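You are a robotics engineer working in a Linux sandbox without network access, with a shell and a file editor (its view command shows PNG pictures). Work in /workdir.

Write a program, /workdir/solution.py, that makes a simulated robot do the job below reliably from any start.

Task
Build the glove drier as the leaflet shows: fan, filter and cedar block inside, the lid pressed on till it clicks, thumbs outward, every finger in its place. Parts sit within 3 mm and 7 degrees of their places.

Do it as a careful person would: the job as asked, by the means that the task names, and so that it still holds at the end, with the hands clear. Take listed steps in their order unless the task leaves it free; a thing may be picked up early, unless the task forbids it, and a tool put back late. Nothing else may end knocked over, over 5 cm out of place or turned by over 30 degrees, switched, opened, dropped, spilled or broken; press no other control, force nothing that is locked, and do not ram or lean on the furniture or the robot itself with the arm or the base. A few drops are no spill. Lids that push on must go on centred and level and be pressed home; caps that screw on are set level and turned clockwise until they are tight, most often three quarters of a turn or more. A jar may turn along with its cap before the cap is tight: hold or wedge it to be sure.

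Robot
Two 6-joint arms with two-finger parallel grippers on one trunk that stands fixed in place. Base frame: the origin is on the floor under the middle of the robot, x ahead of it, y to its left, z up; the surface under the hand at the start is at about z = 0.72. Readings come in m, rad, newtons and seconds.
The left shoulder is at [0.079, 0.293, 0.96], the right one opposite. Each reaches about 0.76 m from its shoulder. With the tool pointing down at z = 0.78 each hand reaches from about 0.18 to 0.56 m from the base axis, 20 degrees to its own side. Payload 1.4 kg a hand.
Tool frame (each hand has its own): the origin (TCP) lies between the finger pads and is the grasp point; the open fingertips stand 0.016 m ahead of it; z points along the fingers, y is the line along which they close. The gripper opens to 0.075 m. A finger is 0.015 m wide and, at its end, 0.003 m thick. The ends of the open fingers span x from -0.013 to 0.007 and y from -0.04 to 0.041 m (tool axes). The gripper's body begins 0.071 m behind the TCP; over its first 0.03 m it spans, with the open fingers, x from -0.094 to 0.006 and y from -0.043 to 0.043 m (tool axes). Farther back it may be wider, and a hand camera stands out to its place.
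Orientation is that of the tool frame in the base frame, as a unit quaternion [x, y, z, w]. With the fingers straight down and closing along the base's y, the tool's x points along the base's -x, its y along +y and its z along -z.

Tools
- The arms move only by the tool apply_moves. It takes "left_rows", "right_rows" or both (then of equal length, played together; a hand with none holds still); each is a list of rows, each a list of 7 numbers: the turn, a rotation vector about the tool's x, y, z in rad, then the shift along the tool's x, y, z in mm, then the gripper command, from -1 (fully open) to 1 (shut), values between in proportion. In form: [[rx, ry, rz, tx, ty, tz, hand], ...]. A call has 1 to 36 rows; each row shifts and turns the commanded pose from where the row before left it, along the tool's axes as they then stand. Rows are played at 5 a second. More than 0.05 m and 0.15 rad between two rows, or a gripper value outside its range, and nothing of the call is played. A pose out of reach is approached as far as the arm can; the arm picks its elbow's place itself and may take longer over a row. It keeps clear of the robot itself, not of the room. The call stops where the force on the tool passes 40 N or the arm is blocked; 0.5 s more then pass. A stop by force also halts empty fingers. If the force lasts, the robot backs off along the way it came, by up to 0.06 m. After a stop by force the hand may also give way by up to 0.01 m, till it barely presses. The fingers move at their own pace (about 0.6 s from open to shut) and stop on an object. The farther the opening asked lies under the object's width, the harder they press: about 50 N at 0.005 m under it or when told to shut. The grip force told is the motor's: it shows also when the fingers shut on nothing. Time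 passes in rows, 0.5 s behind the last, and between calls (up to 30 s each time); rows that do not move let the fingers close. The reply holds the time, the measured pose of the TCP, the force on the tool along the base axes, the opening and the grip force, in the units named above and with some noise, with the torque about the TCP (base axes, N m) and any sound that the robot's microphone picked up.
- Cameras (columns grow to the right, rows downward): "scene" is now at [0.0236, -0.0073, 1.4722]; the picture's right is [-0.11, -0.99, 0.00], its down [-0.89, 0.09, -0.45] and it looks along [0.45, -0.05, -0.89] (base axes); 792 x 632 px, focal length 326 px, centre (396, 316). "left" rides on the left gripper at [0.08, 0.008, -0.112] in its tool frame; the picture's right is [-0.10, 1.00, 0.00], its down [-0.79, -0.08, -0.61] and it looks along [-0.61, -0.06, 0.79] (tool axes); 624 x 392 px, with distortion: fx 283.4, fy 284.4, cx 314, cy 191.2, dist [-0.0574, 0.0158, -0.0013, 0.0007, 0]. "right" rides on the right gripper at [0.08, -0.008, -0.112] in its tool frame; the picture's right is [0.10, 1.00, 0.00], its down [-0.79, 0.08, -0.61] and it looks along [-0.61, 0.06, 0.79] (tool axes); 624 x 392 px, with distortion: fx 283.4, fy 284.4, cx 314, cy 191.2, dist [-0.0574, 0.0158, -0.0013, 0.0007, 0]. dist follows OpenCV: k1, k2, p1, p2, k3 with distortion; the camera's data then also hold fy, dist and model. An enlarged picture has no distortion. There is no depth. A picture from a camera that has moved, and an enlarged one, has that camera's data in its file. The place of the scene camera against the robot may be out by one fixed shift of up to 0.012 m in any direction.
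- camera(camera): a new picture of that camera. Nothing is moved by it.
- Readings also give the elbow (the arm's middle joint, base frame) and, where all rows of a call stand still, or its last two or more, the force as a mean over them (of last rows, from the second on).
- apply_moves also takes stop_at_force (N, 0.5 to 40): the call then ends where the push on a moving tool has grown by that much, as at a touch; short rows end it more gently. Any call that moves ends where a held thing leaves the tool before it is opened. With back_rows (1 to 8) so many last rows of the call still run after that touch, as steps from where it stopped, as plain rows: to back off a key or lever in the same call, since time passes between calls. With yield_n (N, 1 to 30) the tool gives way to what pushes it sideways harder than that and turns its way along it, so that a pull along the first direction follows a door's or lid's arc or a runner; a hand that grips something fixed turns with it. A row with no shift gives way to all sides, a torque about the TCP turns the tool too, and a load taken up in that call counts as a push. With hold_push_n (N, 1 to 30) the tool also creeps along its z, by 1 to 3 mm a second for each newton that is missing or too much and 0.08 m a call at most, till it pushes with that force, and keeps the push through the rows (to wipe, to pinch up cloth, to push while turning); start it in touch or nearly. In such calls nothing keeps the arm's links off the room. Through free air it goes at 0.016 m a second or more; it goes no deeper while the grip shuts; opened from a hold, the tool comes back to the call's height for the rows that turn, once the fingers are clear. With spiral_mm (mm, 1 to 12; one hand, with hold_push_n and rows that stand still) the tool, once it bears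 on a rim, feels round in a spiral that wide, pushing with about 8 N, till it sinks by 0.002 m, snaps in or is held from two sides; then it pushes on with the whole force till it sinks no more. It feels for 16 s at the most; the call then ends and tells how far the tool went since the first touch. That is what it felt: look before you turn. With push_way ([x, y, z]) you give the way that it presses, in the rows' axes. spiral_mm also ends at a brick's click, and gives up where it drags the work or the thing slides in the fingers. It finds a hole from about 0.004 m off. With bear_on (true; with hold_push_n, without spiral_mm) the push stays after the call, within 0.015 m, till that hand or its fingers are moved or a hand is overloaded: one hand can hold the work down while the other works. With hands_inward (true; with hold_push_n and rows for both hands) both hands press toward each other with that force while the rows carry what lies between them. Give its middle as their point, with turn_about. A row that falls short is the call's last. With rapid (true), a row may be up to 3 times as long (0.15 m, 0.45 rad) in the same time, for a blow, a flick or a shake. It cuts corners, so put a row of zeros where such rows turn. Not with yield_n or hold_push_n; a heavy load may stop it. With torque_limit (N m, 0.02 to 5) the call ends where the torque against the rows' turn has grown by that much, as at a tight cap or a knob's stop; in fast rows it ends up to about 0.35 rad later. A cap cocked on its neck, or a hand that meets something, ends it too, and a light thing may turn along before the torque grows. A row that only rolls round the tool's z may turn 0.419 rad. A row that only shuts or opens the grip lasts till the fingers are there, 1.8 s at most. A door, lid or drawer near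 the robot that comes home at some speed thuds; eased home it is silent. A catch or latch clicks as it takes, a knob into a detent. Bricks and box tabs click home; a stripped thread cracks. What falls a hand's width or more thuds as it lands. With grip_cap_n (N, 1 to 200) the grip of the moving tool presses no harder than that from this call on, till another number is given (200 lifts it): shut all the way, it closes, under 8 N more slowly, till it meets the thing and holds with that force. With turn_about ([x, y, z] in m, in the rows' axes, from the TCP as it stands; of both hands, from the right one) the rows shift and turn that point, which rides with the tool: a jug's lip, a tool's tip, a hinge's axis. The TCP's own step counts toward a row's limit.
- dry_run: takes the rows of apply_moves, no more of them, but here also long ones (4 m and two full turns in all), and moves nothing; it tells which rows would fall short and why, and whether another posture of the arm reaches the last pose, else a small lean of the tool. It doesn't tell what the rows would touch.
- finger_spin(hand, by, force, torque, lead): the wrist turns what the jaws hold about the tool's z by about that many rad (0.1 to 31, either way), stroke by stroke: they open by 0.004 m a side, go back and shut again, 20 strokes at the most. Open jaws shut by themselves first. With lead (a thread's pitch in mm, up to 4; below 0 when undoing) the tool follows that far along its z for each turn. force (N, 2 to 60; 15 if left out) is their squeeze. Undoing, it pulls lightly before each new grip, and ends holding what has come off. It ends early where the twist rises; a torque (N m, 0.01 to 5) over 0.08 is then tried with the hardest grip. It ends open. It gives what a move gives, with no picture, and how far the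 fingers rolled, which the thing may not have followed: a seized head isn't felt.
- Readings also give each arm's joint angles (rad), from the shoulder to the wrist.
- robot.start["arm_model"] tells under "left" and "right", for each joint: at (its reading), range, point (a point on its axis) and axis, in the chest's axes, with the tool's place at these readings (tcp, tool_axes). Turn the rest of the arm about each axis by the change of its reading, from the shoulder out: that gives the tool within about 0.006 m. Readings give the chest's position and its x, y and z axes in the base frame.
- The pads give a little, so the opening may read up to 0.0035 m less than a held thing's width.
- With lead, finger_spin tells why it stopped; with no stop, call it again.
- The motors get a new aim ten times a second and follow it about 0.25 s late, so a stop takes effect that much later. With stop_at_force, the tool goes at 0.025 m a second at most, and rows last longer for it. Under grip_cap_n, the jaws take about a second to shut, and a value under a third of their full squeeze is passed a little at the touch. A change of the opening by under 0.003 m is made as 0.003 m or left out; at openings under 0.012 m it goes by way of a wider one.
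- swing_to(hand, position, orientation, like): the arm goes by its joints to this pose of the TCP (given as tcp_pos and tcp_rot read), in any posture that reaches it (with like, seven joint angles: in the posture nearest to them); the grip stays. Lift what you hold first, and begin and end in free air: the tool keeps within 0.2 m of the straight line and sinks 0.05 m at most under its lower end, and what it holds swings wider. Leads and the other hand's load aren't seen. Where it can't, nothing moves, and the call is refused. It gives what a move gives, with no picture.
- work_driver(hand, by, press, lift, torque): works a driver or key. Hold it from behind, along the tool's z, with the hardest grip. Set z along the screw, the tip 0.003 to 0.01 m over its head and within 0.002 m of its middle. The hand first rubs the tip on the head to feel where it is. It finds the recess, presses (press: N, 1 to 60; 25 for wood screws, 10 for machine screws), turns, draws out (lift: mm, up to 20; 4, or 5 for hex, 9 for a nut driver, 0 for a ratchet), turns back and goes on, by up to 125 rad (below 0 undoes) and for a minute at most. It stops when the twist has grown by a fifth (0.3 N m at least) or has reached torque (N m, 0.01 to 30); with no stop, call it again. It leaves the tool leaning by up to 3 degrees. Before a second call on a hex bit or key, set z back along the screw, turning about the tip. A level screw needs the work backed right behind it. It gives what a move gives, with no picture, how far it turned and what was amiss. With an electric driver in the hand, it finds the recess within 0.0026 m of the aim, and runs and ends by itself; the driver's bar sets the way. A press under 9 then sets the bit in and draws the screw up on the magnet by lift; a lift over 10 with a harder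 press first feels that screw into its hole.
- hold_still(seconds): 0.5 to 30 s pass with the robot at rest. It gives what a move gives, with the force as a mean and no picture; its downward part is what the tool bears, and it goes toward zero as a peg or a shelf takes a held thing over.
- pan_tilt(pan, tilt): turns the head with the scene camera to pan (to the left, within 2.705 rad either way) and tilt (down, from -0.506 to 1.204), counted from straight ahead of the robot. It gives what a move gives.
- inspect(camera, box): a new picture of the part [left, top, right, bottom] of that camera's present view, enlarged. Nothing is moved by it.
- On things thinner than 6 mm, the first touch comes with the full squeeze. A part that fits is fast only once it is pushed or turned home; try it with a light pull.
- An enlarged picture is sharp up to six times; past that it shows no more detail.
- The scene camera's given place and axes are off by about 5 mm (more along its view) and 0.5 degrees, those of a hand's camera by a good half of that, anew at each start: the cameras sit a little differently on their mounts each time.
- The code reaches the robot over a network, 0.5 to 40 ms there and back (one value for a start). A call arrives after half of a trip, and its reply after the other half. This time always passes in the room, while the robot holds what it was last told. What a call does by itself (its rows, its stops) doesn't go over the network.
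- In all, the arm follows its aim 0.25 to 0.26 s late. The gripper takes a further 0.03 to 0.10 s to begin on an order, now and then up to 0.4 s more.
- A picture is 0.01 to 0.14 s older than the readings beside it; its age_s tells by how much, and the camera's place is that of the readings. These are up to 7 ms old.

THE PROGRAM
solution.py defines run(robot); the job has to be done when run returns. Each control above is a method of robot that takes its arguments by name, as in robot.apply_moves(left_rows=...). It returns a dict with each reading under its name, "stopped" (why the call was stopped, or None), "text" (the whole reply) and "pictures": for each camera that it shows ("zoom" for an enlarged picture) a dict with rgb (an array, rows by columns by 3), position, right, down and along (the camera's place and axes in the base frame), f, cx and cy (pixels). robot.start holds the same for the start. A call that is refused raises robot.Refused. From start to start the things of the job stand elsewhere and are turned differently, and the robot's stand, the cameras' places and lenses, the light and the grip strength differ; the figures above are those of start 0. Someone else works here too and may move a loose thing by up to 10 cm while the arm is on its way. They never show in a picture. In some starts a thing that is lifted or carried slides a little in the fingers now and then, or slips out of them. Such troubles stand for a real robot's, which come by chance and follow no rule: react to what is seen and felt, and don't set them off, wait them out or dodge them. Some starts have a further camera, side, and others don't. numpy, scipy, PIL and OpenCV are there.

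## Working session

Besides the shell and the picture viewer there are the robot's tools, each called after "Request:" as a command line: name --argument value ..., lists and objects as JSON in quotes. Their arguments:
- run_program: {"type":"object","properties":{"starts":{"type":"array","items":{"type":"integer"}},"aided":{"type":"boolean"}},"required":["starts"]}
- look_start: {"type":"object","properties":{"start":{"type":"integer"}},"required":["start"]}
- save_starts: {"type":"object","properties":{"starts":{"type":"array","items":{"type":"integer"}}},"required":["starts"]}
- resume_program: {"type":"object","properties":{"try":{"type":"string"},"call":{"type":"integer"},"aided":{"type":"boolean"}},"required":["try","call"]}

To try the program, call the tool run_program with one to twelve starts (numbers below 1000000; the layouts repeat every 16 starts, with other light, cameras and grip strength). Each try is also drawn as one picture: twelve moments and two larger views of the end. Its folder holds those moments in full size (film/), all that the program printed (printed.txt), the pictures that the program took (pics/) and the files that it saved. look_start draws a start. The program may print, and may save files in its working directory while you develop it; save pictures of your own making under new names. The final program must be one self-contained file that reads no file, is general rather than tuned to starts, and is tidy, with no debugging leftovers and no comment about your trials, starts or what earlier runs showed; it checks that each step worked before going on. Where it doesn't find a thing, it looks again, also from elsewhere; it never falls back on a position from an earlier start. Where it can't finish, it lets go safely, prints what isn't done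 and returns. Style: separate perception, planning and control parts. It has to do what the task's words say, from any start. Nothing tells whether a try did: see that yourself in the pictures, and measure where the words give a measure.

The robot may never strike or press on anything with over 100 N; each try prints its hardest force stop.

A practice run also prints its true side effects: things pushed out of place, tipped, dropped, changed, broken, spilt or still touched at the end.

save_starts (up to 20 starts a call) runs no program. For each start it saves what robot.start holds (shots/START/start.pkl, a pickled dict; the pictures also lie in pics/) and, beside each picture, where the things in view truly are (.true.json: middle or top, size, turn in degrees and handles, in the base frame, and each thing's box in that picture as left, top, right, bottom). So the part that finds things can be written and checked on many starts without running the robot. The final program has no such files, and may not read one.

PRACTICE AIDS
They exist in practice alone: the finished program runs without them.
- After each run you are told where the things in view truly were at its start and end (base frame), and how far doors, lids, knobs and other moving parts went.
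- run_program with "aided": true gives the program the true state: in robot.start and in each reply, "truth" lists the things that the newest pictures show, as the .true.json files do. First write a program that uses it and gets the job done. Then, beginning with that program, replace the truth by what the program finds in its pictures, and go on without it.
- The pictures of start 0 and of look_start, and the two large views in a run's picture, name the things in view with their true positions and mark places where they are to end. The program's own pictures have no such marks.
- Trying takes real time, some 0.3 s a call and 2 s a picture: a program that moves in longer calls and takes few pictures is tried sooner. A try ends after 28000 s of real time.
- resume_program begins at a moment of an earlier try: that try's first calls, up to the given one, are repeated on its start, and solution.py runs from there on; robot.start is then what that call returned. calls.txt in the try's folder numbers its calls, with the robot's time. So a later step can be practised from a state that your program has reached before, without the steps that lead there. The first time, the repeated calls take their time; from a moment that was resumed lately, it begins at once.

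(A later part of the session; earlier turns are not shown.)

```bash
cd /workdir && cat src/e1_world.py src/e2_survey.py
```

```text
# ======================================================================================
# Perception: what is known of the table
# ======================================================================================

def corners_of(*bodies):
    return np.vstack([carry(body.T, body.shape.corners) for body in bodies])


class World:
    """Everything on and round the table, in the robot's base frame."""

    def __init__(self):
        self.mat = Frame(shift(.45, 0, .729), None, mat_shape(), "mat")
        self.table = Frame(None, self.mat, block((-272, 600), 596, (-40, -9), WOOD), "table")
        self.plate = Frame(None, None, PLATE, "the robot's plate")
        self.walls = [Frame(None, self.mat, block((-700, 700), (side * 598, side * 700), (-9, 900), GREY), "wall")
                      for side in (1, -1)]
        self.trunk = Frame(None, None, TRUNK, "the robot's trunk")
        self.clutter, self.parts = [], []

    def bodies(self):
        """What is known well enough to be drawn."""
        return [self.mat, self.table, self.plate] + self.walls + self.parts

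    def in_the_way(self, but=None):
        return [body for body in self.bodies() + self.clutter + [self.trunk] if body is not but]

    def all_of(self, kind):
        return [part for part in self.parts if part.kind is kind]

    def ground(self, points):
        """The height of the mat or the table under points."""
        local = carry(inv(self.mat.T), points)[..., :2]
        on_mat = ((local > self.mat.shape.low[:2]) & (local < self.mat.shape.high[:2])).all(-1)
        return self.mat.T[2, 3] - np.where(on_mat, 0, MAT_THICKNESS)

    def floors(self, kind, point):
        """The heights at which a part may rest about a point: on the table, the mat, the base's floor or the lid."""
        floors = np.unique(self.ground(point + box(7 * MM, 7 * MM, 0)))
        for large, top in () if kind.large else ((BASE, 8 * MM), (LID, 4 * MM)):
            for support in self.all_of(large):
                if (np.abs(carry(inv(support.T), point)[:2]) < support.shape.high[:2] - 4 * MM).all():
                    floors = np.maximum(floors[-1:], support.T[2, 3] + top)
        return floors

    def put_down(self, part, eye, floor=None):
        """Slide a part along the line of sight from `eye` till it rests on a floor, or else on what is under it."""
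        way = (part.middle - eye) / (part.middle - eye)[2]
        part.T = moved(part.T, way * ((floor or self.mat.T[2, 3]) - corners_of(part)[:, 2].min()))
        if floor is None:
            corners, under = corners_of(part), self.floors(part.kind, part.middle)[0]
            if under <= self.mat.T[2, 3]:
                under = self.ground(corners - way * MAT_THICKNESS / 2)
            part.T = moved(part.T, way * (under - corners[:, 2]).max())

    def let_tip(self, part):
        """Turn a part about its middle as its weight would, where it lies over the mat's edge."""
        middle = part.middle
        skin = carry(part.T, part.shape.skin(2 * MM)) - middle

        def height(R):
            points = skin @ R.T
            return (self.ground(points + middle) - points[:, 2]).max()

        best = np.eye(3)
        for step in np.array([12, 8, 8, 4, 4, 4, 2, 2, 1]) * DEG:
            turns = [rot(rot(Z * bearing) @ X * step) @ best for bearing in np.arange(0, 360, 22.5) * DEG]
            best = min([best] + turns, key=lambda R: round(height(R) / (.1 * MM)))
        part.T = pose(best @ part.T[:3, :3], np.r_[middle[:2], height(best)] + best @ (part.T[:3, 3] - middle))

    def lies_flat(self, part):
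        height = np.abs(corners_of(part)[:, 2].min() - self.floors(part.kind, part.middle)).min()
        return part.kind.off_rest(part.T[2, :3]) < 1.5 * DEG and height < 1.5 * MM

    def can_stay(self, part):
        """Whether a part would stay as it is posed: clear of the others, with its weight over what it touches."""
        skin = carry(part.T, part.shape.skin(max(3 * MM, part.shape.reach / 15)))
        near = [body for body in [self.mat, self.table] + self.parts
                if body is not part and norm(body.middle - part.middle) < body.shape.reach + part.shape.reach]
        gaps = np.min([body.shape.distance(carry(inv(body.T), skin)) for body in near], 0)
        sunk = self.ground(skin[:, None] + box(2.5 * MM, 2.5 * MM, 0)).min(1) - skin[:, 2]
        if (gaps < -3 * MM).mean() > .03 or sunk.max() > 4 * MM:
            return False
        gaps = np.min([gaps] + [body.shape.distance(carry(inv(body.T), skin)) for body in self.clutter], 0)
        feet = skin[gaps < 2.5 * MM, :2].astype(np.float32)
        return len(feet) > 2 and cv2.pointPolygonTest(cv2.convexHull(feet), tuple(part.middle[:2]), True) > -3 * MM

    def loose_prior(self, part, place=3 * MM, angle=4 * DEG):
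        if self.lies_flat(part):
            return Prior(part, (place, place, .3 * MM), (.3 * DEG, .3 * DEG, angle))
        return Prior(part, (place, place, 1.5 * MM), angle)

    def table_spots(self):
        """Points a little above the table, all over where parts may be."""
        spots = carry(self.mat.T, grid((.24, .03), (.57, .03), 0, 0, 0, 0)[:, :3] + (-.02, 0, 6 * MM))
        return spots[Obstacles(self.clutter + [self.trunk]).gaps(spots[:, None], 0., .01) > 0]

    def in_work_area(self, point):
        x, y, _ = carry(inv(self.mat.T), point)
        return -.31 < x < .24 and abs(y) < .6


class Head:
    """The scene camera."""

    POSES = [(0., 1.05), (0., 1.15), (.1, .98), (-.1, 1.1)]

    def __init__(self, robot):
        self.robot, self.frame, self.whole = robot, None, None

    def turn(self, pan, tilt):
        self.robot.pan_tilt(pan=pan, tilt=tilt)
        picture = self.robot.camera(camera="scene")["pictures"]["scene"]
        self.frame = Frame(View.mount(picture))
        self.whole = View.of(picture, self.frame)

    def _enlarged(self, box):
        return View.of(self.robot.inspect(camera="scene", box=[int(v) for v in box])["pictures"]["zoom"], self.frame)

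    def picture(self, points):
        """An enlarged picture that holds the points, with a frame of its own."""
        view = self._enlarged(self.whole.box_round(points, 8, 6))
        view.frame = self.frame.copy()
        return view

    def mosaic(self, zoom=3):
        """Enlarged pictures of all that the arms can reach, joined into one view."""
        pixels = self.whole.project(box((.12, .92), .66, (.72, .72)))
        tile, low, high = self.whole.size // zoom, pixels.min(0), pixels.max(0)
        counts = np.minimum(np.ceil((high - low) / tile), zoom).astype(int)
        first = np.clip((low + high - counts * tile) // 2, 0, self.whole.size - counts * tile)
        views = [self._enlarged([*(first + tile * at), *(first + tile * at + tile)]) for at in np.ndindex(*counts)]
        offsets = [np.round(views[0].centre - view.centre).astype(int) for view in views]
        image = np.zeros((*(offsets[-1] + views[-1].size)[::-1], 3), np.uint8)
        for (left, top), view in zip(offsets, views):
            image[top:top + view.size[1], left:left + view.size[0]] = view.image
        return View(image, views[0].f, views[0].centre, self.frame)


def locate_mat(world, view):
    """Find the mat by its green felt, and correct the scene camera's place by it and by the robot's plate."""
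    small = view.shrunk(3)
    red, green, blue = cv2.split(cv2.GaussianBlur(small.image.astype(np.float32), (0, 0), 1))
    felt = (1.76 * green > red + blue + 2) & (green > np.maximum(red, blue))
    felt = cv2.morphologyEx(felt.astype(np.uint8), cv2.MORPH_OPEN, np.ones((5, 5)))
    _, labels, stats, _ = cv2.connectedComponentsWithStats(felt)
    areas = np.r_[0, stats[1:, cv2.CC_STAT_AREA]]
    points = small.at_height(np.argwhere(areas[labels] > .25 * areas.max())[:, ::-1], world.mat.T[2, 3])[:, :2]
    if len(points) < 500:
        raise Trouble("the mat isn't in view")
    (_, right), (far, left) = np.percentile(points, (3, 97), axis=0)
    world.mat.T = shift(far - 96 * MM, (right + left) / 2, world.mat.T[2, 3])
    mat, camera = Prior(world.mat, (.02, .04, 0), (0, 0, 2 * DEG)), Prior(view.frame, 8 * MM, .5 * DEG)
    on_mat = [(small, [world.mat], world.bodies())]
    search(on_mat, mat, grid((.024, .002), (.06, .002), 0, 0, 0, (.03, .005)), 1.5)
    fit(on_mat, [mat, camera], (4, 3, 2))
    against_table = corners_of(world.table)[:, 0].min() < corners_of(world.plate)[:, 0].max() + 20 * MM
    traced = [world.mat] + [world.plate] * int(against_table)
    fit([(small, traced, world.bodies())], [mat, camera], (9, 9, 5, 3), 500)
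    fit([(view, traced, world.bodies())], [mat, camera], (5, 3, 2, 1.3), 500)
    if Outline(view, [world.mat], world.bodies()).agreement()[0][0] < .5:
        raise Trouble("the mat's edges aren't where its felt is")
# ======================================================================================
# Perception: finding parts by their colours and silhouettes
# ======================================================================================

def hue_masks(view, world):
    """For each hue of the job, the pixels that show it, after a white balance on the mat and the table."""
    pixels = np.stack(np.meshgrid(*[np.linspace(2, n - 3, 40) for n in view.size]), -1)
    _, expected, which = cast_rays(view.frame.T[:3, 3], view.rays(pixels).reshape(-1, 3), world.bodies())
    ratios = (expected / (view.colours(pixels).reshape(-1, 3) + 1))[(which == 0) | (which == 1)]
    gain = np.median(ratios, 0) if len(ratios) > 20 else np.ones(3)
    on_mat = cv2.dilate(view.paint(np.zeros(view.size[::-1], np.uint8), world.mat.shape, world.mat.T), np.ones((7, 7))) > 0
    hue, sat, value = cv2.split(cv2.cvtColor((view.image * gain).astype(np.float32), cv2.COLOR_RGB2HSV))

    def band(low, high, least_sat, least_value=22):
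        return ((hue - low) % 360 < high - low) & (sat > least_sat) & (value > least_value)

    rules = {"rust": band(-10, 26, .47, 30) | band(26, 38, .7, 170), "yellow": band(39, 64, .6, 45) | band(34, 39, .8, 35),
             "teal": band(162, 193, .35) | band(140, 162, .52, 40) | band(110, 162, .25) & ~on_mat,
             "blue": band(193, 232, .35, 30), "purple": band(240, 320, .3),
             "ground": band(85, 155, .17, 38) & (sat < .45) | band(26, 58, .3, 70) | band(26, 58, .25, 130),
             "white": (value > 85) & (sat < .3), "black": (value <= 85) & (sat < .3) | (value < 32)}
    masks, taken = {}, np.zeros(hue.shape, bool)
    for name, rule in rules.items():
        masks[name], taken = rule & ~taken, rule | taken
    return masks


def opened(mask, size):
    kernel = cv2.getStructuringElement(cv2.MORPH_ELLIPSE, (size, size))
    return cv2.morphologyEx(mask.astype(np.uint8), cv2.MORPH_OPEN, kernel)


def attitudes(kind):
    """The ways in which a part of this kind can lie on level ground."""
    for up in kind.ups:
        order = len(kind.symmetries) if up[2] == 1 else 1
        for yaw in np.arange(0, 2 * np.pi / order - 1e-6, (5 if kind.large else 15) * DEG):
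            yield rot(Z * yaw) @ aligning(up, Z)


class Survey:
    """The parts that one view shows.

    `hands` are the robot's own bodies, which may hide them. A `witness` is another survey of the
    same state of things, whose picture helps to tell how a part lies.
    """

    PIXEL = 1.6 * MM

    def __init__(self, world, view, hands, witness=None):
        self.world, self.view, self.eye = world, view, view.frame.T[:3, 3]
        self.hands, self.witness = [body.copy() for body in hands], witness
        self.small = view.shrunk(max(round(view.f * self.PIXEL / (self.eye[2] - .72) / 1.15), 1))
        self.hues = hue_masks(self.small, world)
        self.beyond = cv2.dilate(1 - self._cover([world.table], 1).astype(np.uint8), np.ones((7, 7))) > 0
        self.behind = self.beyond | self._cover(world.clutter, 3)
        self.hidden = self._cover([world.plate], 5) | self._cover(hands, 11)

    def _cover(self, bodies, grow):
        mask = np.zeros(self.small.image.shape[:2], np.uint8)
        for body in bodies:
            self.small.paint(mask, body.shape, body.T)
        return cv2.dilate(mask, np.ones((grow, grow))) > 0

    def outline_clutter(self):
        """Wall off the big things behind the mat, strip by strip: the leaflet leans back, those beside it are low."""
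        world, other = self.world, ~self.hues["ground"] & ~self._cover([self.world.plate] + self.world.parts, 5)
        _, labels, stats, _ = cv2.connectedComponentsWithStats(1 - opened(other, 9))
        other = (labels == 0) | (stats[labels, cv2.CC_STAT_AREA] < 400)
        cores, pieces = opened(other & ~self.beyond & ~self.hidden, 45), cv2.connectedComponents(opened(other, 17))[1]
        big = cv2.dilate(cores, np.ones((31, 31))) & np.isin(pieces, pieces[(cores > 0) & (pieces > 0)])
        big = (cv2.dilate(big, np.ones((5, 5))) & other > 0) & ~self.hidden
        points = self.small.at_height(np.argwhere(big)[:, ::-1], world.mat.T[2, 3] - MAT_THICKNESS)
        x, y, _ = carry(inv(world.mat.T), points).T / MM
        solids = []
        for left in range(-600, 600, 30):
            front = np.min(x[(y > left - 3) & (y < left + 33) & (np.abs(y) < 580) & (x > 115)], initial=330) - 3
            top = (front + 130, 270) if abs(left + 15) < 320 else (front - 8, 62)
            solids.append(Solid(np.r_[box((front, 600), (left, left + 30), (-9, -9)),
                                      box((top[0], 600), (left, left + 30), (top[1], top[1]))], WHITE, traced=False))
        world.clutter = [Frame(None, world.mat, Shape(solids), "things at the back")]
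        self.behind = self.beyond | self._cover(world.clutter, 3)

    def sees(self, points):
        """Which of the points are in the picture, with nothing known before them."""
        distance, _, _ = cast_rays(self.eye, unit(points - self.eye), self.world.bodies() + self.hands)
        return self.view.shows(self.view.project(points), 12) & (distance > norm(points - self.eye))

    def _evidence(self, hue, ignoring=None):
        """A map: 1 where the hue is unaccounted for, -1 where the ground shows, about 0 where nothing can be told."""
        others, plain = [part for part in self.world.parts if part is not ignoring], hue in ("white", "black")
        alike = self._cover([part for part in others if plain or part.kind.hue == hue], 5)
        evidence = np.where(self._cover(others, 3), 0, np.where(self.behind, -1, -.15))
        evidence[self.hues["ground"]] = -1
        evidence[self.hues[hue]] = np.where(self.behind, 0 if plain else .5, 1)[self.hues[hue]]
        evidence[self.hidden | alike & (evidence > 0)] = 0
        return evidence.astype(np.float32)

    def _slide(self, kind, R, centre, evidence, reach):
        """The best place for a silhouette within `reach` pixels of `centre`, as a guess: (score, attitude, middle)."""
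        T = pose(R, centre - R @ kind.shape.centre)
        pixels = self.small.project(carry(T, kind.shape.corners))
        low, high = np.floor(pixels.min(0)).astype(int), np.ceil(pixels.max(0)).astype(int) + 1
        if (high - low).max() > 600:
            return -np.inf, R, centre
        stamp = np.zeros((high - low)[::-1], np.float32)
        View(stamp, self.small.f, self.small.centre - low, self.view.frame).paint(stamp, kind.shape, T)
        window = cv2.warpAffine(evidence, np.c_[np.eye(2), reach - low], tuple(high - low + 2 * reach), flags=cv2.INTER_NEAREST)
        _, best, _, at = cv2.minMaxLoc(cv2.matchTemplate(window, stamp, cv2.TM_CCORR))
        return best, R, self.small.at_height(self.small.project(centre) + at - reach, centre[2])

    def _tilted(self, kind, guess, evidence):
        """A guess with its attitude improved by small turns."""
        for step in np.array([10, 10, 10, 5]) * DEG:
            turned = [self._slide(kind, rot(axis * step) @ guess[1], guess[2], evidence, 5) for axis in (X, -X, Y, -Y, Z, -Z)]
            guess = max([guess] + turned, key=lambda g: g[0])
        return guess

    def sights(self, part):
        """The part in this picture and in those of the witnesses, each with a camera frame of its own."""
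        near = [body for body in self.world.bodies() if norm(body.middle - part.middle) < body.shape.reach + .15]
        view = self.view.cropped(corners_of(part), 36)
        view.frame = view.frame.copy()
        return [(view, [part], near + self.hands)] + (self.witness.sights(part) if self.witness else [])

    def rate(self, part, evidence=None, sights=None):
        """How well the part explains the pictures and how much of it is seen, both from 0 to 1."""
        evidence = self._evidence(part.kind.hue, part) if evidence is None else evidence
        inside = self.small.paint(np.zeros(evidence.shape, np.uint8), part.shape, part.T)
        left, top, width, height = cv2.boundingRect(inside)
        window = np.s_[max(top - 6, 0):top + height + 6, max(left - 6, 0):left + width + 6]
        inside, evidence = inside[window], evidence[window]
        ring = cv2.dilate(inside, np.ones((9, 9))) > cv2.dilate(inside, np.ones((5, 5)))
        core = evidence[cv2.erode(inside, np.ones((3, 3))) > 0]
        hits, misses = (core > 0).sum(), (core == -1).sum() + (evidence[ring] == 1).sum()
        shares, counts = np.array([Outline(*sight, 150).agreement(1.4)[0] for sight in sights or self.sights(part)]).T
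        framed = self.view.shows(self.view.project(corners_of(part))).mean()
        rating = shares @ counts / max(counts.sum(), 1) * hits / max(hits + 2 * misses, 1)
        return rating, (core != 0).sum() / max(len(core), 1) * framed

    def _try(self, kind, guess, evidence, floor=None, leaning=False):
        """Fit a guess to the edges, level on a floor or else freely; gives (merit, part).

        For a part that may be `leaning` on something, what this picture can't tell is sought in the witnesses'.
        """
        _, R, there = guess
        part, free = Part(kind, pose(R, there - R @ kind.shape.centre)), floor is None
        height = 3 * MM if self.witness and free else .1 * MM
        self.world.put_down(part, self.eye, floor)
        sights = self.sights(part)
        cameras = [Prior(view.frame, 1.2 * MM, 0) for view, _, _ in sights[1:]]
        if leaning:
            search(sights, Prior(part, .01, .3, aligning(Z, part.middle - self.eye)),
                   grid(0, 0, (.02, .002), (.42, .07), (.42, .07), 0), 2.5)
        for spreads in ((6, 4, 2.5) if self.witness else (4, 2.5), (2, 1.3)):
            if not leaning:
                self.world.put_down(part, self.eye, floor)
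            before = part.local
            fit(sights, [Prior(part, (5 * MM, 5 * MM, height), np.array([free, free, 1]) * 8 * DEG)] + cameras, spreads, 120)
            part.keep_spin(before)
        rating, seen = self.rate(part, evidence, sights)
        upright = part.T[2, 2] > .7
        plain = rating > .6 and upright and not free and len(self.world.floors(kind, part.middle)) == 1
        part.doubtful = seen < .5 or not (plain or self.witness and rating > .68)
        merit = rating * min(.65 + seen, 1) * self.world.in_work_area(part.middle)
        return merit * (1 - .08 * free - .06 * (not upright) - .25 * (not self.world.can_stay(part))), part

    def _tipped(self, part):
        """A guess at how a part lies if it has tipped over the mat's edge."""
        part = Part(part.kind, part.T)
        for _ in range(2):
            self.world.let_tip(part)
            self.world.put_down(part, self.eye)
        return 0, part.T[:3, :3], part.middle

    def _explain(self, kind, blob, evidence, hints):
        """The best pose for a part of this kind on a blob of pixels, as (merit, part)."""
        low, high = blob.min(0), blob.max(0)
        way = self.small.rays((low + high) / 2)
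        centre = self.small.at_height((low + high) / 2, self.world.mat.T[2, 3] + .02)
        size = self.small.f * kind.shape.reach / norm(centre - self.eye)
        if len(blob) < size ** 2 * (.3 if kind.large else .04) or way[2] > -.3 or not self.world.in_work_area(centre):
            return 0, None
        reach = int(max((high - low).max() / 2 - size / 2, size * .7))
        guesses = sorted((self._slide(kind, R, centre, evidence, reach) for R in attitudes(kind)), key=lambda g: -g[0])
        guesses = [g for g in guesses if g[0] > max(.7 * guesses[0][0], 0)]
        guesses = guesses[:4] + [g for g in guesses[4:] if g[1][2, 2] > .9][:1]
        guesses += [(0, hint.T[:3, :3], hint.middle) for hint in hints if hint.kind is kind and norm(hint.middle - centre) < .05]
        tried = [(0, None)] + [self._try(kind, guess, evidence, floor) for guess in guesses
                               for floor in self.world.floors(kind, guess[2])]
        astride = [part for _, part in sorted(tried[1:], key=lambda t: -t[0]) if np.ptp(self.world.ground(corners_of(part)))]
        if max(merit for merit, _ in tried) < .88 and not kind.large:
            tried += [self._try(kind, self._tipped(part), evidence) for part in astride[:4]]
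        if max(merit for merit, _ in tried) < .75 and not kind.large:
            tilted = sorted((self._tilted(kind, guess, evidence) for guess in guesses), key=lambda g: -g[0])[:2]
            tried += [self._try(kind, guess, evidence) for guess in tilted + guesses[:2]]
        if max(merit for merit, _ in tried) < .65 and self.witness:
            tried += [self._try(kind, (0, part.T[:3, :3], part.middle), evidence, leaning=True)
                      for _, part in sorted(tried[1:], key=lambda t: -t[0])[:4]]
        merit, part = max(tried, key=lambda t: t[0])
        if part and not self.witness and merit < .88:
            part.doubtful |= any(m > merit - .12 and abs(rival.T[2, 2] - part.T[2, 2]) > .3 for m, rival in tried if rival)
        return merit, part

    def find(self, wanted, hints=(), least=.33):
        """Add parts of the wanted kinds to the world, one for each time that a kind is listed, best matches first.

        The `hints` are parts as another view has suggested them.
        """
        wanted, known = list(wanted), {}
        for hue in ("rust", "yellow", "teal", "purple", "blue", "white", "black"):
            while any(kind.hue == hue for kind in wanted):
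                evidence = self._evidence(hue)
                joined = cv2.dilate(opened(evidence == 1, 3 if hue in ("white", "black") else 2), np.ones((5, 5)))
                count, labels = cv2.connectedComponents(joined)
                tried = [(0, None)]
                for blob in (cv2.findNonZero(((labels == k) & (evidence == 1)).astype(np.uint8)) for k in range(1, count)):
                    for kind in dict.fromkeys(kind for kind in wanted if kind.hue == hue):
                        key = kind, blob.tobytes()
                        if key not in known:
                            known[key] = self._explain(kind, blob[:, 0], evidence, hints)
                        tried.append(known[key])
                merit, part = max(tried, key=lambda t: t[0])
                if merit < least:
                    break
                part.merit = merit
                self.world.parts.append(part)
                wanted.remove(part.kind)
                known = {key: result for key, result in known.items()
                         if result[1] is None or norm(result[1].middle - part.middle) > 2 * part.shape.reach}

    def promise(self, points, kinds):
        """For points on the table, how likely it is that a part of these kinds is there without having been found."""
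        unexplained = np.max([opened(self._evidence(kind.hue) == 1, 3) for kind in kinds], 0).astype(np.float32)
        nearby = cv2.remap(cv2.blur(unexplained, (17, 17)), self.small.project(points)[None].astype(np.float32), None, 0)[0]
        covered = Obstacles(self.world.parts).gaps(points[:, None], 0., .01) < 0
        return np.where(covered, 0, 1 + 20 * ~self.sees(points) + 300 * nearby)

    def confirms(self, part, earlier):
        """Whether a part is where it is thought to be, for all that this and an earlier view by the same camera show."""
        inside = self._cover([part], 3) & ~self.hidden & ~earlier.hidden
        change = np.abs(self.small.image[inside].astype(int) - earlier.small.image[inside]).max(1, initial=0)
        if (change > 30).sum() <= .02 * len(change) and not part.doubtful:
            return True
        rating, seen = self.rate(part)
        return rating > .35 or seen < .3

    def find_in(self, seat):
        """Add the part that sits in a seat to the world, if there is one."""
        part = Part(seat.kind, seat.T)
        fit(self.sights(part), [Prior(part, 1.5 * MM, 3 * DEG)], (6, 4, 2, 1.3), 120)
        part.keep_spin(seat.T)
        rating, seen = self.rate(part)
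        if rating > .45 and seen > .3:
            self.world.parts.append(part)

    def relocate(self, base, holders):
        """Find the drier again, with all that is built into it, if it has been shifted."""
        built = [part for part in self.world.parts if part.hangs_from(base)]
        for reach in (0, .02, .12):
            before, coarse = base.T, [(self.small, built, self.world.bodies() + self.hands)]
            prior = Prior(base, (.05, .05, 0), (0, 0, .3))
            if reach:
                search(coarse, prior, grid((reach, .004), (reach, .004), 0, 0, 0, (.1 + 3 * reach, .03)))
                fit(coarse, [prior], (4, 3))
            fine = self.view, built, coarse[0][2]
            fit([fine], [prior], (3, 2, 1.3), 120)
            shares, counts = np.array(Outline(*fine, 120).agreement()).T
            if shares @ counts > .55 * counts.sum():
                return fit([fine], [seated_prior(seat) for seat in holders], (4, 2.5, 1.3), 120)
            base.T = before
        raise Trouble("the drier can't be made out")
```

```bash
cd /workdir && cat src/e3_looks.py src/h1_workplace.py
```

```text
# ======================================================================================
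# Perception: looking through a hand's camera
# ======================================================================================

def locate_eye(arm, views):
    """Find where the camera sits on the gripper, from views of the fingers with their openings."""
    sights = []
    for view, width in views:
        fingers = [Frame(shift(0, side * width / 2, 0), arm.tool, shape) for side, shape in zip((1, -1), FINGERS)]
        sights.append((view, fingers, fingers + [arm.body]))
    prior = Prior(arm.eye, 3 * MM, .004, arm.tool.T[:3, :3])
    search(sights, prior, grid((7 * MM, .7 * MM), (7 * MM, .7 * MM), (6 * MM, 1.5 * MM), 0, 0, 0), 1.5)
    fit(sights, [prior], (5, 3, 2, 1.5))


def in_hand_prior(arm, loose=1.):
    """The held part can slide along the pads and turn between them more easily than it can do anything else."""
    place, angle = np.array([1.5 * loose, min(.7 * loose, 1), 1.5 * loose]), np.array([min(loose, 2), 2.5 * loose, min(loose, 2)])
    return Prior(arm.held, place * MM, angle * DEG, arm.tool.T[:3, :3], inv(arm.held.local)[:3, 3])


def seated_prior(seat):
    """The base may slide, and what is built on it may rock a little in its seat."""
    if seat.holder is None:
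        return Prior(seat.part, (MM, MM, .1 * MM), (.02 * DEG, .02 * DEG, .4 * DEG))
    prior = Prior(seat.part, .4 * MM, (.1 if seat.kind.large else 1) * DEG, pivot=np.zeros(3))
    prior.mean = seat.local @ prior.handle
    return prior


def drier_priors(seat):
    """For the part in a seat and those under it."""
    return [seated_prior(seat)] + (drier_priors(seat.holder) if seat.holder else [])


def refind_load(arm, sights, others):
    """Search for the held part in the fingers, where it may have slid, unless it is about where it was."""
    part, best, chosen, usual = arm.held, 0, None, None
    sights, before = [(view, [part], scene) for view, _, scene in sights], part.local
    for reach, swing in ((0, 0), (12 * MM, 12 * DEG), (24 * MM, 48 * DEG)):
        part.local = before
        prior = in_hand_prior(arm, max(reach / (2 * MM), 1))
        if reach:
            search(sights[::2], prior, grid((reach, 1.5 * MM), 0, (reach, 1.5 * MM), 0, (swing, 3 * DEG), 0), 2.5)
        fit(sights, [prior], (6, 4, 2.5, 1.5), 120)
        part.keep_spin(before)
        found, sought = support(sights)
        usual = usual or max(sought, 1)
        merit = found / max(sought, .8 * usual) - (.05 + 4 * reach if reach else 0)
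        pinched = part.shape.distance(carry(inv(part.local), box(3 * MM, 0, (-5 * MM, 12 * MM)))).min() < 3 * MM
        if chosen is None or merit > best and pinched and others.gaps(carry(arm.tool.T, arm.load())[None], 0., 0.)[0] > -3 * MM:
            best, chosen = merit, part.local if reach else before
        if best > (.7 if reach else .85):
            break
    part.local = chosen


def look(world, arm, focus=None, priors=(), head=None):
    """Fit the tool's pose, and the frames of the priors, to new pictures, and teach the arm's calibration.

    The points of `focus` are also seen enlarged, by the hand's camera and by the `head`. Gives, for
    each body, the share of its edges that were found and their number.
    """
    free, wide = [prior.frame for prior in priors], arm.picture()
    scene = world.bodies() + arm.hand()
    traced = [world.mat] + [part for part in world.parts if not part.doubtful or part in free]
    sights, priors = [(wide, traced, scene)], list(priors)
    if focus is not None:
        sights.append((arm.picture(focus), traced, scene))
    if head:
        sights.append((head.picture(focus), traced, scene + arm.limbs))
        priors.append(Prior(sights[-1][0].frame, .8 * MM, .02 * DEG))
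    if arm.held in free:
        refind_load(arm, sights, Obstacles(world.in_the_way(but=arm.held)))
        priors[free.index(arm.held)].mean = arm.held.local @ priors[free.index(arm.held)].handle
    spins = {part: part.local for part in free if part in world.parts}
    tool = Prior.from_covariance(arm.tool, arm.model.covariance())
    doubt = tool.sigma[3:].max() + tool.sigma[:3].max() / .25
    if doubt > .02:
        reach, eye = min(2.5 * doubt, .16), Prior(arm.tool, .01, doubt, arm.eye.T[:3, :3], arm.eye.local[:3, 3])
        search([(wide, [body for body in traced if body is not arm.held], scene)], eye,
               grid(0, 0, 0, (reach, .012), (reach, .012), (reach * .7, .03)), 3.)
        fit(sights[:1], [tool], (6, 6, 5), 100)
    fit(sights[:1], [tool, *priors], (5, 3), 100)
    covariance = fit(sights, [tool, *priors], (5, 3, 2, 1.3), 160)
    for part, before in spins.items():
        part.keep_spin(before)
    found = np.array([Outline(*sight, 160).agreement(1.3 * np.sqrt(sight[0].f / wide.f)) for sight in sights[:2]])
    counts = found[..., 1].sum(0)
    shares = found.prod(-1).sum(0) / np.maximum(counts, 1)
    if shares @ counts > .5 * counts.sum():
        arm.model.learn(arm.tool.T, covariance[:6, :6])
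    arm.tool.T = arm.model.pose(arm.q)
    return dict(zip(traced, zip(shares, counts)))
# ======================================================================================
# The job: keeping track of things
# ======================================================================================

class Workplace:
    """The robot's arms and head with what they know of the table, where parts of the given kinds are to be found."""

    def __init__(self, robot, kinds):
        self.kinds, self.world, self.head = kinds, World(), Head(robot)
        self.arms = [Arm(robot, name) for name in SIDES]
        self.overview, self.looks, self.spots, self.searched = None, [], None, None

    def obstacles(self, arm):
        others = [body for other in self.arms if other is not arm for body in other.hand() + other.limbs]
        return Obstacles(self.world.in_the_way(but=arm.held) + others)

    def travel(self, arm, q):
        """Take one arm to a posture, with the other out of its way."""
        for other in self.arms:
            if other is not arm:
                self.park(other)
        arm.travel(q, self.obstacles(arm))

    def park(self, arm):
        if not arm.parked:
            arm.travel(arm.rest, self.obstacles(arm))

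    def missing(self):
        kinds = list(self.kinds)
        for part in self.world.parts:
            kinds.remove(part.kind)
        return kinds

    def forget_load(self, arm):
        """Open a hand whose part has to be looked for anew."""
        self.world.parts.remove(arm.held)
        self.search_anew()
        arm.held = None
        arm.set_grip(min(arm.width + 15 * MM, OPEN))

    def _new_overview(self, view):
        return Survey(self.world, view, [body for arm in self.arms for body in arm.hand() + arm.limbs])

    def get_ready(self):
        """Clear the view, find the mat and the parts, and get to know the arms."""
        for arm in self.arms:
            arm.follow(timed(arm, [arm.q, arm.rest]))
        self._first_overview()
        self.overview.find(self.missing())
        self.overview.outline_clutter()
        for arm in self.arms:
            self._calibrate(arm)
        self.search_anew()
        self._clear_doubts()
        self.overview.outline_clutter()

    def _first_overview(self):
        """Turn the head one way after another till it makes out the mat, the base and the lid."""
        for pan, tilt in Head.POSES:
            self.head.turn(pan, tilt)
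            view, self.world.parts, self.world.clutter = self.head.mosaic(), [], []
            try:
                locate_mat(self.world, view)
            except Trouble as trouble:
                note(trouble)
                continue
            self.overview = self._new_overview(view)
            self.overview.outline_clutter()
            self.overview.find([BASE, LID])
            if len(self.world.parts) == 2:
                return
        raise Trouble("the drier's base and lid can't be found")

    def _calibrate(self, arm):
        """Learn where the camera sits on the gripper, and how the arm differs from its readings."""
        postures = [arm.model.readings(pose(rot(-Y * lean) @ rot(Z * yaw * arm.side) @ DOWNWARD,
                                            carry(self.world.mat.T, (x, y * arm.side, z))))
                    for x, y, z, yaw, lean in [(-.1, .08, .17, -.3, .1), (-.04, .1, .19, -.5, .6),
                                               (-.09, .28, .15, 1., .1), (-.08, .2, .15, -1.3, .15)]]
        for k, q in enumerate(q for q in postures if joint_room(q) > .03):
            self.travel(arm, q)
            if k == 0:
                views = [(arm.picture(), arm.width)]
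                arm.set_grip(25 * MM)
                views.append((arm.picture(carry(arm.tool.T, box(.02, .03, (-.04, .02)))), arm.width))
                locate_eye(arm, views)
                arm.set_grip(OPEN)
            look(self.world, arm)

    def survey(self, holders):
        """Look over the table again; gives the parts that aren't where they were, which are forgotten.

        The `holders` are the filled seats whose parts carry others, the base's first.
        """
        for arm in self.arms:
            self.park(arm)
        base, earlier, self.overview = holders[0].part, self.overview, self._new_overview(self.head.mosaic())
        self.overview.relocate(base, holders)
        gone = [part for part in self.world.parts if part is not base and not self.overview.confirms(part, earlier)]
        gone = [part for part in self.world.parts if any(part.hangs_from(other) for other in gone)]
        self.world.parts = [part for part in self.world.parts if part not in gone]
        if gone:
            self.search_anew()
        return gone

    def search_anew(self):
        """Forget where missing parts have been looked for."""
        self.spots = self.world.table_spots()
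        self.searched = np.zeros(len(self.spots))

    def find_missing(self, open_seats):
        for seat in open_seats:
            if seat.kind in self.missing() and not any(seat.guides(part) for part in self.world.parts):
                self.overview.find_in(seat)
        known = list(self.world.parts)
        self.overview.find(self.missing())
        for part in self.world.parts:
            part.doubtful |= part not in known
        self._clear_doubts()

    def _look_closer(self, spot, instead_of=None):
        """Look for what is missing about a spot, through a hand's camera and from a new side; gives that survey."""
        earlier = [self.overview] + [survey for there, survey in self.looks if norm(there - spot) < .04]
        arm, q = plan_view(self.world, self.arms, spot, np.array([survey.eye for survey in earlier]))
        self.travel(arm, q)
        look(self.world, arm)
        view = arm.picture(spot + box(.06, .06, .025) * (2.5 if instead_of and instead_of.kind.large else 1))
        view.frame = arm.eye.copy()
        if instead_of:
            self.world.parts.remove(instead_of)
        survey = Survey(self.world, view, arm.hand(), earlier[-1])
        self.looks.append((spot, survey))
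        survey.find(self.missing(), [instead_of] if instead_of else [])
        return survey

    def _likeliest_spot(self):
        """Where to look next for what is missing, if anywhere: the more often a spot was seen, the less it promises."""
        promise = self.overview.promise(self.spots, self.missing()) * .08 ** self.searched
        nearness = np.exp(-(norm(self.spots[:, None] - self.spots) / .04) ** 2)
        return self.spots[(nearness @ promise * promise ** .5).argmax()] if promise.max() > 1.7 else None

    def _clear_doubts(self):
        """Look closer at doubtful parts, and then, while any is missing, at the likeliest places first."""
        checked, self.looks = [], []
        while True:
            doubtful = [part for part in self.world.parts if part.doubtful
                        and sum(norm(part.middle - spot) < .03 for spot in checked) < 2]
            spot = doubtful[0].middle if doubtful else self._likeliest_spot() if self.missing() else None
            if spot is None:
                return
            checked.append(spot)
            distance = norm((self.spots - spot)[:, :2])
            seen = distance < .035
            try:
                seen |= self._look_closer(spot, *doubtful[:1]).sees(self.spots) & (distance < .07)
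            except Trouble as trouble:
                note(f"no closer look: {trouble}")
            self.searched += seen * (not doubtful)
```

```bash
cd /workdir && cat src/d_fitting.py
```

```text
# ======================================================================================
# Perception: fitting the models to the edges in pictures
# ======================================================================================

class View:
    """A picture without distortion and the frame of the camera that took it.

    Blur makes white seem to reach into black by `bleed` pixels.
    """

    bleed = .8

    def __init__(self, image, f, centre, frame):
        self.image, self.f, self.centre, self.frame = image, f, np.array(centre, float), frame
        self.size = np.array(image.shape[1::-1])
        self._blurred = {}

    @staticmethod
    def mount(picture):
        """The camera's pose as the robot reports it."""
        axes = np.array([picture["right"], picture["down"], picture["along"]], float).T
        return pose(Rotation.from_matrix(axes).as_matrix(), picture["position"])

    @classmethod
    def of(cls, picture, frame):
        return cls(picture["rgb"], picture["f"], (picture["cx"] - .5, picture["cy"] - .5), frame)

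    def project(self, points):
        local = carry(inv(self.frame.T), points)
        return self.f * local[..., :2] / np.maximum(local[..., 2:], 1e-3) + self.centre

    def rays(self, pixels):
        flat = (np.asarray(pixels, float) - self.centre) / self.f
        return unit(np.concatenate([flat, np.ones(flat.shape[:-1] + (1,))], -1)) @ self.frame.T[:3, :3].T

    def at_height(self, pixels, z):
        ways, origin = self.rays(pixels), self.frame.T[:3, 3]
        return origin + ways * (z - origin[2]) / ways[..., 2:]

    def shows(self, pixels, margin=3):
        return ((pixels > margin) & (pixels < self.size - 1 - margin)).all(-1)

    def box_round(self, points, margin, most_zoom):
        """A part of the picture, of the same proportions, that holds the points."""
        pixels = np.clip(self.project(points), 0, self.size)
        low, high = pixels.min(0) - margin, pixels.max(0) + margin
        size = np.round(self.size * np.clip(((high - low) / self.size).max(), 1 / most_zoom, 1))
        corner = np.round(np.clip((low + high - size) / 2, 0, self.size - size))
        return [*corner, *(corner + size)]

    def shrunk(self, k):
        w, h = self.size // k
        small = cv2.resize(self.image[:h * k, :w * k], (w, h), interpolation=cv2.INTER_AREA)
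        view = View(small, self.f / k, (self.centre + .5) / k - .5, self.frame)
        view.bleed = self.bleed / k
        return view

    def cropped(self, points, margin):
        pixels = self.project(points)
        low = np.clip(pixels.min(0) - margin, 0, self.size - 8).astype(int)
        high = np.clip(pixels.max(0) + margin, low + 8, self.size).astype(int)
        return View(self.image[low[1]:high[1], low[0]:high[0]], self.f, self.centre - low, self.frame)

    def paint(self, mask, shape, T, value=1):
        """Fill the silhouette of a shape at a pose into a mask."""
        for solid in shape.bulk:
            local = carry(inv(self.frame.T) @ T, solid.corners)
            if local[:, 2].min() < .02:
                local = cut_at_depth(local, .02)
            if len(local):
                pixels = np.clip(self.f * local[:, :2] / local[:, 2:] + self.centre, -3e4, 3e4)
                outline = cv2.convexHull(pixels.astype(np.float32))
                cv2.fillConvexPoly(mask, np.round(outline * 8).astype(np.int32), value, cv2.LINE_4, 3)
        return mask

    def colours(self, pixels, blur=.8):
        """Colours at an array (rows, columns, 2) of pixels."""
        if blur not in self._blurred:
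            self._blurred[blur] = cv2.GaussianBlur(self.image.astype(np.float32), (0, 0), blur)
        return cv2.remap(self._blurred[blur], pixels.astype(np.float32), None, cv2.INTER_LINEAR,
                         borderMode=cv2.BORDER_REPLICATE)


def cut_at_depth(points, depth):
    """Points whose hull is the part of the given points' hull that lies beyond a depth."""
    far, near = points[points[:, 2] >= depth], points[points[:, 2] < depth]
    share = (far[:, None, 2:] - depth) / (far[:, None, 2:] - near[:, 2:])
    return np.vstack([far, (far[:, None] + share * (near - far[:, None])).reshape(-1, 3)])


def shaded(colours, normals):
    """Light comes from above: faces look the darker the less they face up, and dark ones the more so."""
    side = .42 + .25 * (colours.mean(1, keepdims=True) / 228) ** 2
    return colours * (side + (1 - side) * np.maximum(normals[:, 2:], -.3))


def surest_change(inner, behind):
    """The step in colour from a body to what is behind it, in the direction that a shadow on the latter spoils least.

    Also tells where a shadow can turn the step round.
    """
    plain, alike = behind - inner, (inner * behind).sum(1) / (behind ** 2).sum(1)
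    way, fickle = unit(plain), np.ones(len(inner), bool)
    for deepest in (.6, .35):
        shadowed = behind * np.clip(alike, deepest, 1)[:, None] - inner
        clear = norm(shadowed) > 25
        way[clear], fickle[clear] = unit(shadowed[clear]), False
    return way * (plain * way).sum(1)[:, None], fickle


def cast_rays(origin, ways, scene, own=None, own_solid=None):
    """Distance, expected colour and index of the first body that each ray meets."""
    distance, colour, which = np.full(len(ways), np.inf), np.full((len(ways), 3), 170.), np.full(len(ways), -1)
    for index, body in enumerate(scene):
        T, shape = body.T, body.shape
        to_middle = carry(T, shape.centre) - origin
        near = np.flatnonzero(to_middle @ to_middle - np.maximum(ways @ to_middle, 0) ** 2 < shape.reach ** 2)
        if len(near):
            skip = np.full(len(near), -1) if own is None else np.where(own[near] == index, own_solid[near], -1)
            t, solid, normal = shape.cast((origin - T[:3, 3]) @ T[:3, :3], ways[near] @ T[:3, :3], skip)
            first = t < distance[near]
            distance[near[first]], which[near[first]] = t[first], index
            colour[near[first]] = shaded(shape.colours[solid[first]], normal[first] @ T[:3, :3].T)
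    return distance, colour, which


class Outline:
    """The edge points of some bodies that a view should show, with the change of colour across each."""

    def __init__(self, view, bodies, scene, most=260):
        self.view, self.bodies = view, bodies
        scene = list(bodies) + [b for b in scene if b not in bodies]
        origin = view.frame.T[:3, 3]
        parts = [self._edges_of(index, body, origin, 2 * most) for index, body in enumerate(bodies)]
        own, solid, local, world, outward, inner, outer, rim = (np.concatenate(c) for c in zip(*parts))
        aim = world + outward * np.where(rim, .3 * MM, 0)[:, None] - origin
        distance, behind, _ = cast_rays(origin, unit(aim), scene, own, solid)
        change, fickle = surest_change(inner, behind)
        change = np.where(rim[:, None], change, outer - inner)
        keep = np.flatnonzero((distance > norm(aim) - 1.6 * MM) & (norm(change) > 18))
        keep = np.concatenate([self._thinned(keep[own[keep] == index], most) for index in range(len(bodies))])
        self.own, self.local, self.rim, self.fickle = own[keep], local[keep], rim[keep], (fickle & rim)[keep]
        self.trust = np.where(rim & (distance < norm(aim) + 2 * MM), .25, 1.)[keep]   # shadows blur contact lines
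        self.change, self.contrast = unit(change[keep]), norm(change[keep])
        world, outward = world[keep], outward[keep]
        self.normal = unit(view.project(world + outward * .1 * MM) - view.project(world))
        along = unit(view.project(world + np.cross(unit(world - origin), outward) * .1 * MM) - view.project(world))
        self.normal = unit(self.normal - along * (self.normal * along).sum(1)[:, None])
        self.pixels_per_m = view.f / norm(world - origin)

    @staticmethod
    def _thinned(indices, most):
        return indices if len(indices) <= most else indices[np.linspace(0, len(indices) - 1, most).astype(int)]

    def _edges_of(self, index, body, origin, most):
        shape, T = body.shape, body.T
        R = T[:3, :3]
        to_eye = unit((origin - T[:3, 3]) @ R - shape.edge_points)
        facing = np.einsum("nkc,nc->nk", shape.edge_normals, to_eye) * np.where(shape.edge_bare, 1, 0)
        seen = facing > 1e-6
        sharp = (shape.edge_normals[:, 0] * shape.edge_normals[:, 1]).sum(1) < .8
        plain = shape.edge_radius < 1.6 * MM
        rim = seen[:, 0] != seen[:, 1]
        use = np.flatnonzero(rim | (seen.all(1) & sharp & plain & (facing.min(1) > .12)))
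        use = use[self.view.shows(self.view.project(carry(T, shape.edge_points[use])))]
        use = self._thinned(use, 2 * most)
        rim, front = rim[use], facing[use].argmax(1)
        near, far = shape.edge_normals[use, front], shape.edge_normals[use, 1 - front]
        outward = unit(np.cross(shape.edge_ways[use], to_eye[use]))
        outward *= np.sign((outward * (far - near * (near * far).sum(1)[:, None])).sum(1) + 1e-12)[:, None]
        buried = ~shape.edge_bare[use].all(1)
        bulge = np.where(buried[:, None], near, np.where(rim[:, None], outward, unit(near + far)))
        local = shape.edge_points[use] + bulge * shape.edge_radius[use, None]
        colour = shape.colours[shape.edge_solid[use]]
        return (np.full(len(use), index), shape.edge_solid[use], local, carry(T, local), outward @ R.T,
                shaded(colour, near @ R.T), shaded(colour, far @ R.T), rim)

    def __len__(self):
        return len(self.own)

    def world(self):
        points = np.empty_like(self.local)
        for index, body in enumerate(self.bodies):
            points[self.own == index] = carry(body.T, self.local[self.own == index])
        return points

    def response(self, pixels, span, blur):
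        """Strength of the expected colour step at whole-pixel offsets along each normal."""
        offsets = np.arange(-span - 1, span + 2)[None, :, None] * self.normal[:, None]
        along = self.normal[:, None, ::-1] * [1, -1]
        colours = sum(self.view.colours(pixels[:, None] + offsets + along * k, blur) for k in (-1.3, 0, 1.3)) / 3
        level = np.einsum("nkc,nc->nk", colours, self.change)
        steps = (level[:, 2:] - level[:, :-2]) * (.9 + blur) / self.contrast[:, None]
        return np.where(self.fickle[:, None], np.abs(steps), steps)

    def match(self, spread):
        """For each point, where along its normal the likeliest edge lies, and how clear it is."""
        pixels = self.view.project(self.world())
        span = int(np.ceil(2.2 * spread)) + 2
        strength = self.response(pixels, span, .8)
        before, here, after = strength[:, :-2], strength[:, 1:-1], strength[:, 2:]
        peak = (here >= before) & (here > after) & (here * self.contrast[:, None] > 7) & (here > .1)
        offset = np.arange(1 - span, span) + .5 * (before - after) / np.minimum(before - 2 * here + after, -1e-6)
        merit = np.where(peak, np.minimum(here, .7) * np.exp(-.5 * (offset / spread) ** 2), 0)
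        rows, best = np.arange(len(self)), merit.argmax(1)
        found = (merit[rows, best] > 0) & self.view.shows(pixels)
        offset = np.where(found, offset[rows, best], 0)
        before, after = self.view.colours(pixels + (offset + [[-2.5], [2.5]])[..., None] * self.normal).sum(-1)
        offset += self.view.bleed * (after - before) / (after + before + 1)
        clarity = np.where(found, np.minimum(here[rows, best] * self.contrast / 30, 1) * self.trust, 0)
        return (pixels * self.normal).sum(1) + offset, offset, clarity

    def agreement(self, within=1.5):
        """For each body: the share of its points that have an edge close by, and their number."""
        if not len(self):
            return [(0., 0)] * len(self.bodies)
        _, offset, clarity = self.match(within)
        good = (clarity > 0) & (np.abs(offset) < within)
        weight = np.minimum(self.contrast, 70) * self.trust
        mine = [self.own == index for index in range(len(self.bodies))]
        return [(float((good * weight)[m].sum() / max(weight[m].sum(), 1)), int(m.sum())) for m in mine]

    def support(self):
        """The weight of the points that have an edge near them and that of all, with rare directions counting more."""
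        if not len(self):
            return 0., 0.
        _, offset, clarity = self.match(2.5)
        sector = np.round(np.arctan2(*self.normal.T) / (30 * DEG)).astype(int) % 12
        weight = np.minimum(self.contrast, 70) * self.trust
        weight /= np.sqrt(np.bincount(sector, weight)[sector])
        return weight @ ((clarity > 0) * np.exp(-(offset / (1.6 + .35 * MM * self.pixels_per_m)) ** 4)), weight.sum()

    def scores(self, pixels, blur):
        """How well each of many placements (trials, points, 2) of the points lies on edges."""
        step = self.normal * max(blur, 1)
        across = self.view.colours(pixels + step, blur) - self.view.colours(pixels - step, blur)
        strength = np.einsum("tnc,nc->tn", across, self.change) / np.minimum(self.contrast, 110)
        return (np.clip(strength, -.1, .55) * self.view.shows(pixels)).mean(1)


def support(sights):
    """How much of the traced bodies' outlines is found in the pictures, and how much of them should show."""
    return np.sum([Outline(*sight, 160).support() for sight in sights], 0)


class Prior:
    """Says that a frame is free to be fitted, and how far it may be from where it is now believed to be.

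    `place` and `angle` are standard deviations, as one number or one for each of the given `axes`
    (default: the world's), about the point `pivot` of the frame.
    """

    def __init__(self, frame, place, angle, axes=None, pivot=None):
        self.frame = frame
        pivot = (np.zeros(3) if frame.shape is None else frame.shape.centre) if pivot is None else pivot
        self.handle = pose(frame.T[:3, :3].T @ (np.eye(3) if axes is None else axes), pivot)
        self.mean = frame.local @ self.handle
        self.sigma = np.maximum(np.r_[np.broadcast_to(place, 3), np.broadcast_to(angle, 3)], 1e-6)
        self.information = np.diag(self.sigma ** -2)

    @classmethod
    def from_covariance(cls, frame, covariance):
        """For a covariance in the frame's own axes, about its origin."""
        prior = cls(frame, *np.sqrt(np.diag(covariance)).reshape(2, 3), frame.T[:3, :3], np.zeros(3))
        prior.information = np.linalg.inv(covariance)
        return prior

    def offset(self):
        return twist(self.mean, self.frame.local @ self.handle)

    def step(self, x):
        self.frame.local = rigid(twisted(self.frame.local @ self.handle, x) @ inv(self.handle))


def edge_jacobian(outline, world, priors):
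    """How each edge point moves along its normal, in pixels, as the free frames move."""
    camera = outline.view.frame.T
    local = carry(inv(camera), world)
    pull = np.c_[outline.normal, -(outline.normal * local[:, :2]).sum(1) / local[:, 2]]
    pull = (pull * outline.view.f / local[:, 2:]) @ camera[:3, :3].T
    J = np.zeros((len(world), 6 * len(priors)))
    for k, prior in enumerate(priors):
        sign = np.array([float(body.hangs_from(prior.frame)) for body in outline.bodies])[outline.own]
        sign = sign - outline.view.frame.hangs_from(prior.frame)
        if sign.any():
            T = prior.frame.T @ prior.handle
            J[:, 6 * k:6 * k + 3] = pull @ T[:3, :3] * sign[:, None]
            J[:, 6 * k + 3:6 * k + 6] = np.cross(world - T[:3, 3], pull) @ T[:3, :3] * sign[:, None]
    return J


def normal_equations(outline, rows, weight):
    """Sums of products of the rows, allowing for each body to look a little swollen or shrunk."""
    rims = (outline.own == np.arange(len(outline.bodies))[:, None]) * outline.rim * weight
    swell = .3 ** 2 + (.15 * MM * np.median(outline.pixels_per_m)) ** 2
    shared = rims @ rows
    return rows.T @ (rows * weight[:, None]) - shared.T @ (shared / (rims.sum(1) + 1 / swell)[:, None])


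def fit(sights, priors, spreads=(6, 3.5, 2, 1.3), most=260):
    """Move the free frames till the models' edges lie on those of the pictures.

    Each sight is (view, bodies to trace, bodies that may hide or back them). Returns the
    covariance of the result, in the priors' coordinates.
    """
    count = 6 * len(priors)
    H = np.eye(count)
    for level, spread in enumerate(spreads):
        if level % 2 == 0 or level == len(spreads) - 1:
            outlines = [o for o in (Outline(*sight, most) for sight in sights) if len(o)]
        for _ in range(2):
            matches = [outline.match(spread) for outline in outlines]
            for _ in range(2):
                H, g = np.zeros((count, count)), np.zeros(count)
                for k, prior in enumerate(priors):
                    H[6 * k:6 * k + 6, 6 * k:6 * k + 6] = prior.information
                    g[6 * k:6 * k + 6] = -prior.information @ prior.offset()
                for outline, (goal, _, clarity) in zip(outlines, matches):
                    world = outline.world()
                    miss = goal - (outline.view.project(world) * outline.normal).sum(1)
                    crowd = np.maximum(np.bincount(outline.own)[outline.own] / 40, 1)
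                    variance = (.35 + .12 * spread) ** 2 + (.1 * MM * outline.pixels_per_m) ** 2
                    weight = clarity / (1 + (miss / (.6 * spread)) ** 2) ** 2 / crowd / variance
                    equations = normal_equations(outline, np.c_[edge_jacobian(outline, world, priors), miss], weight)
                    H += equations[:-1, :-1]
                    g += equations[:-1, -1]
                x = np.linalg.solve(H, g)
                for k, prior in enumerate(priors):
                    prior.step(x[6 * k:6 * k + 6])
    return np.linalg.inv(H)


def search(sights, prior, trials, blur=2.):
    """Try many offsets (rows of six, in the prior's coordinates) of one frame and keep the best."""
    score, points = np.zeros(len(trials)), 0
    T = prior.frame.T @ prior.handle
    turns = Rotation.from_rotvec(trials[:, 3:]).as_matrix()
    for view, bodies, scene in sights:
        outline = Outline(view, bodies, scene, max(300 // len(bodies), 40))
        if not len(outline):
            continue
        local = carry(inv(T), outline.world())
        points += len(outline)
        for first in range(0, len(trials), 1000):
            some = slice(first, first + 1000)
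            if view.frame.hangs_from(prior.frame):
                tried = (local - trials[some, None, :3]) @ turns[some]
            else:
                tried = local @ turns[some].transpose(0, 2, 1) + trials[some, None, :3]
            score[some] += outline.scores(view.project(carry(T, tried)), blur) * len(outline)
    score = score / max(points, 1) - .002 * ((trials / prior.sigma) ** 2).sum(1)
    prior.step(trials[score.argmax()])
    return score.max()


def grid(*ranges):
    """All combinations of six offsets, each given as 0 or as (reach, step)."""
    axes = [np.arange(-round(r[0] / r[1]), round(r[0] / r[1]) + 1) * r[1] if r else [0.] for r in ranges]
    return np.stack(np.meshgrid(*axes), -1).reshape(-1, 6)
```

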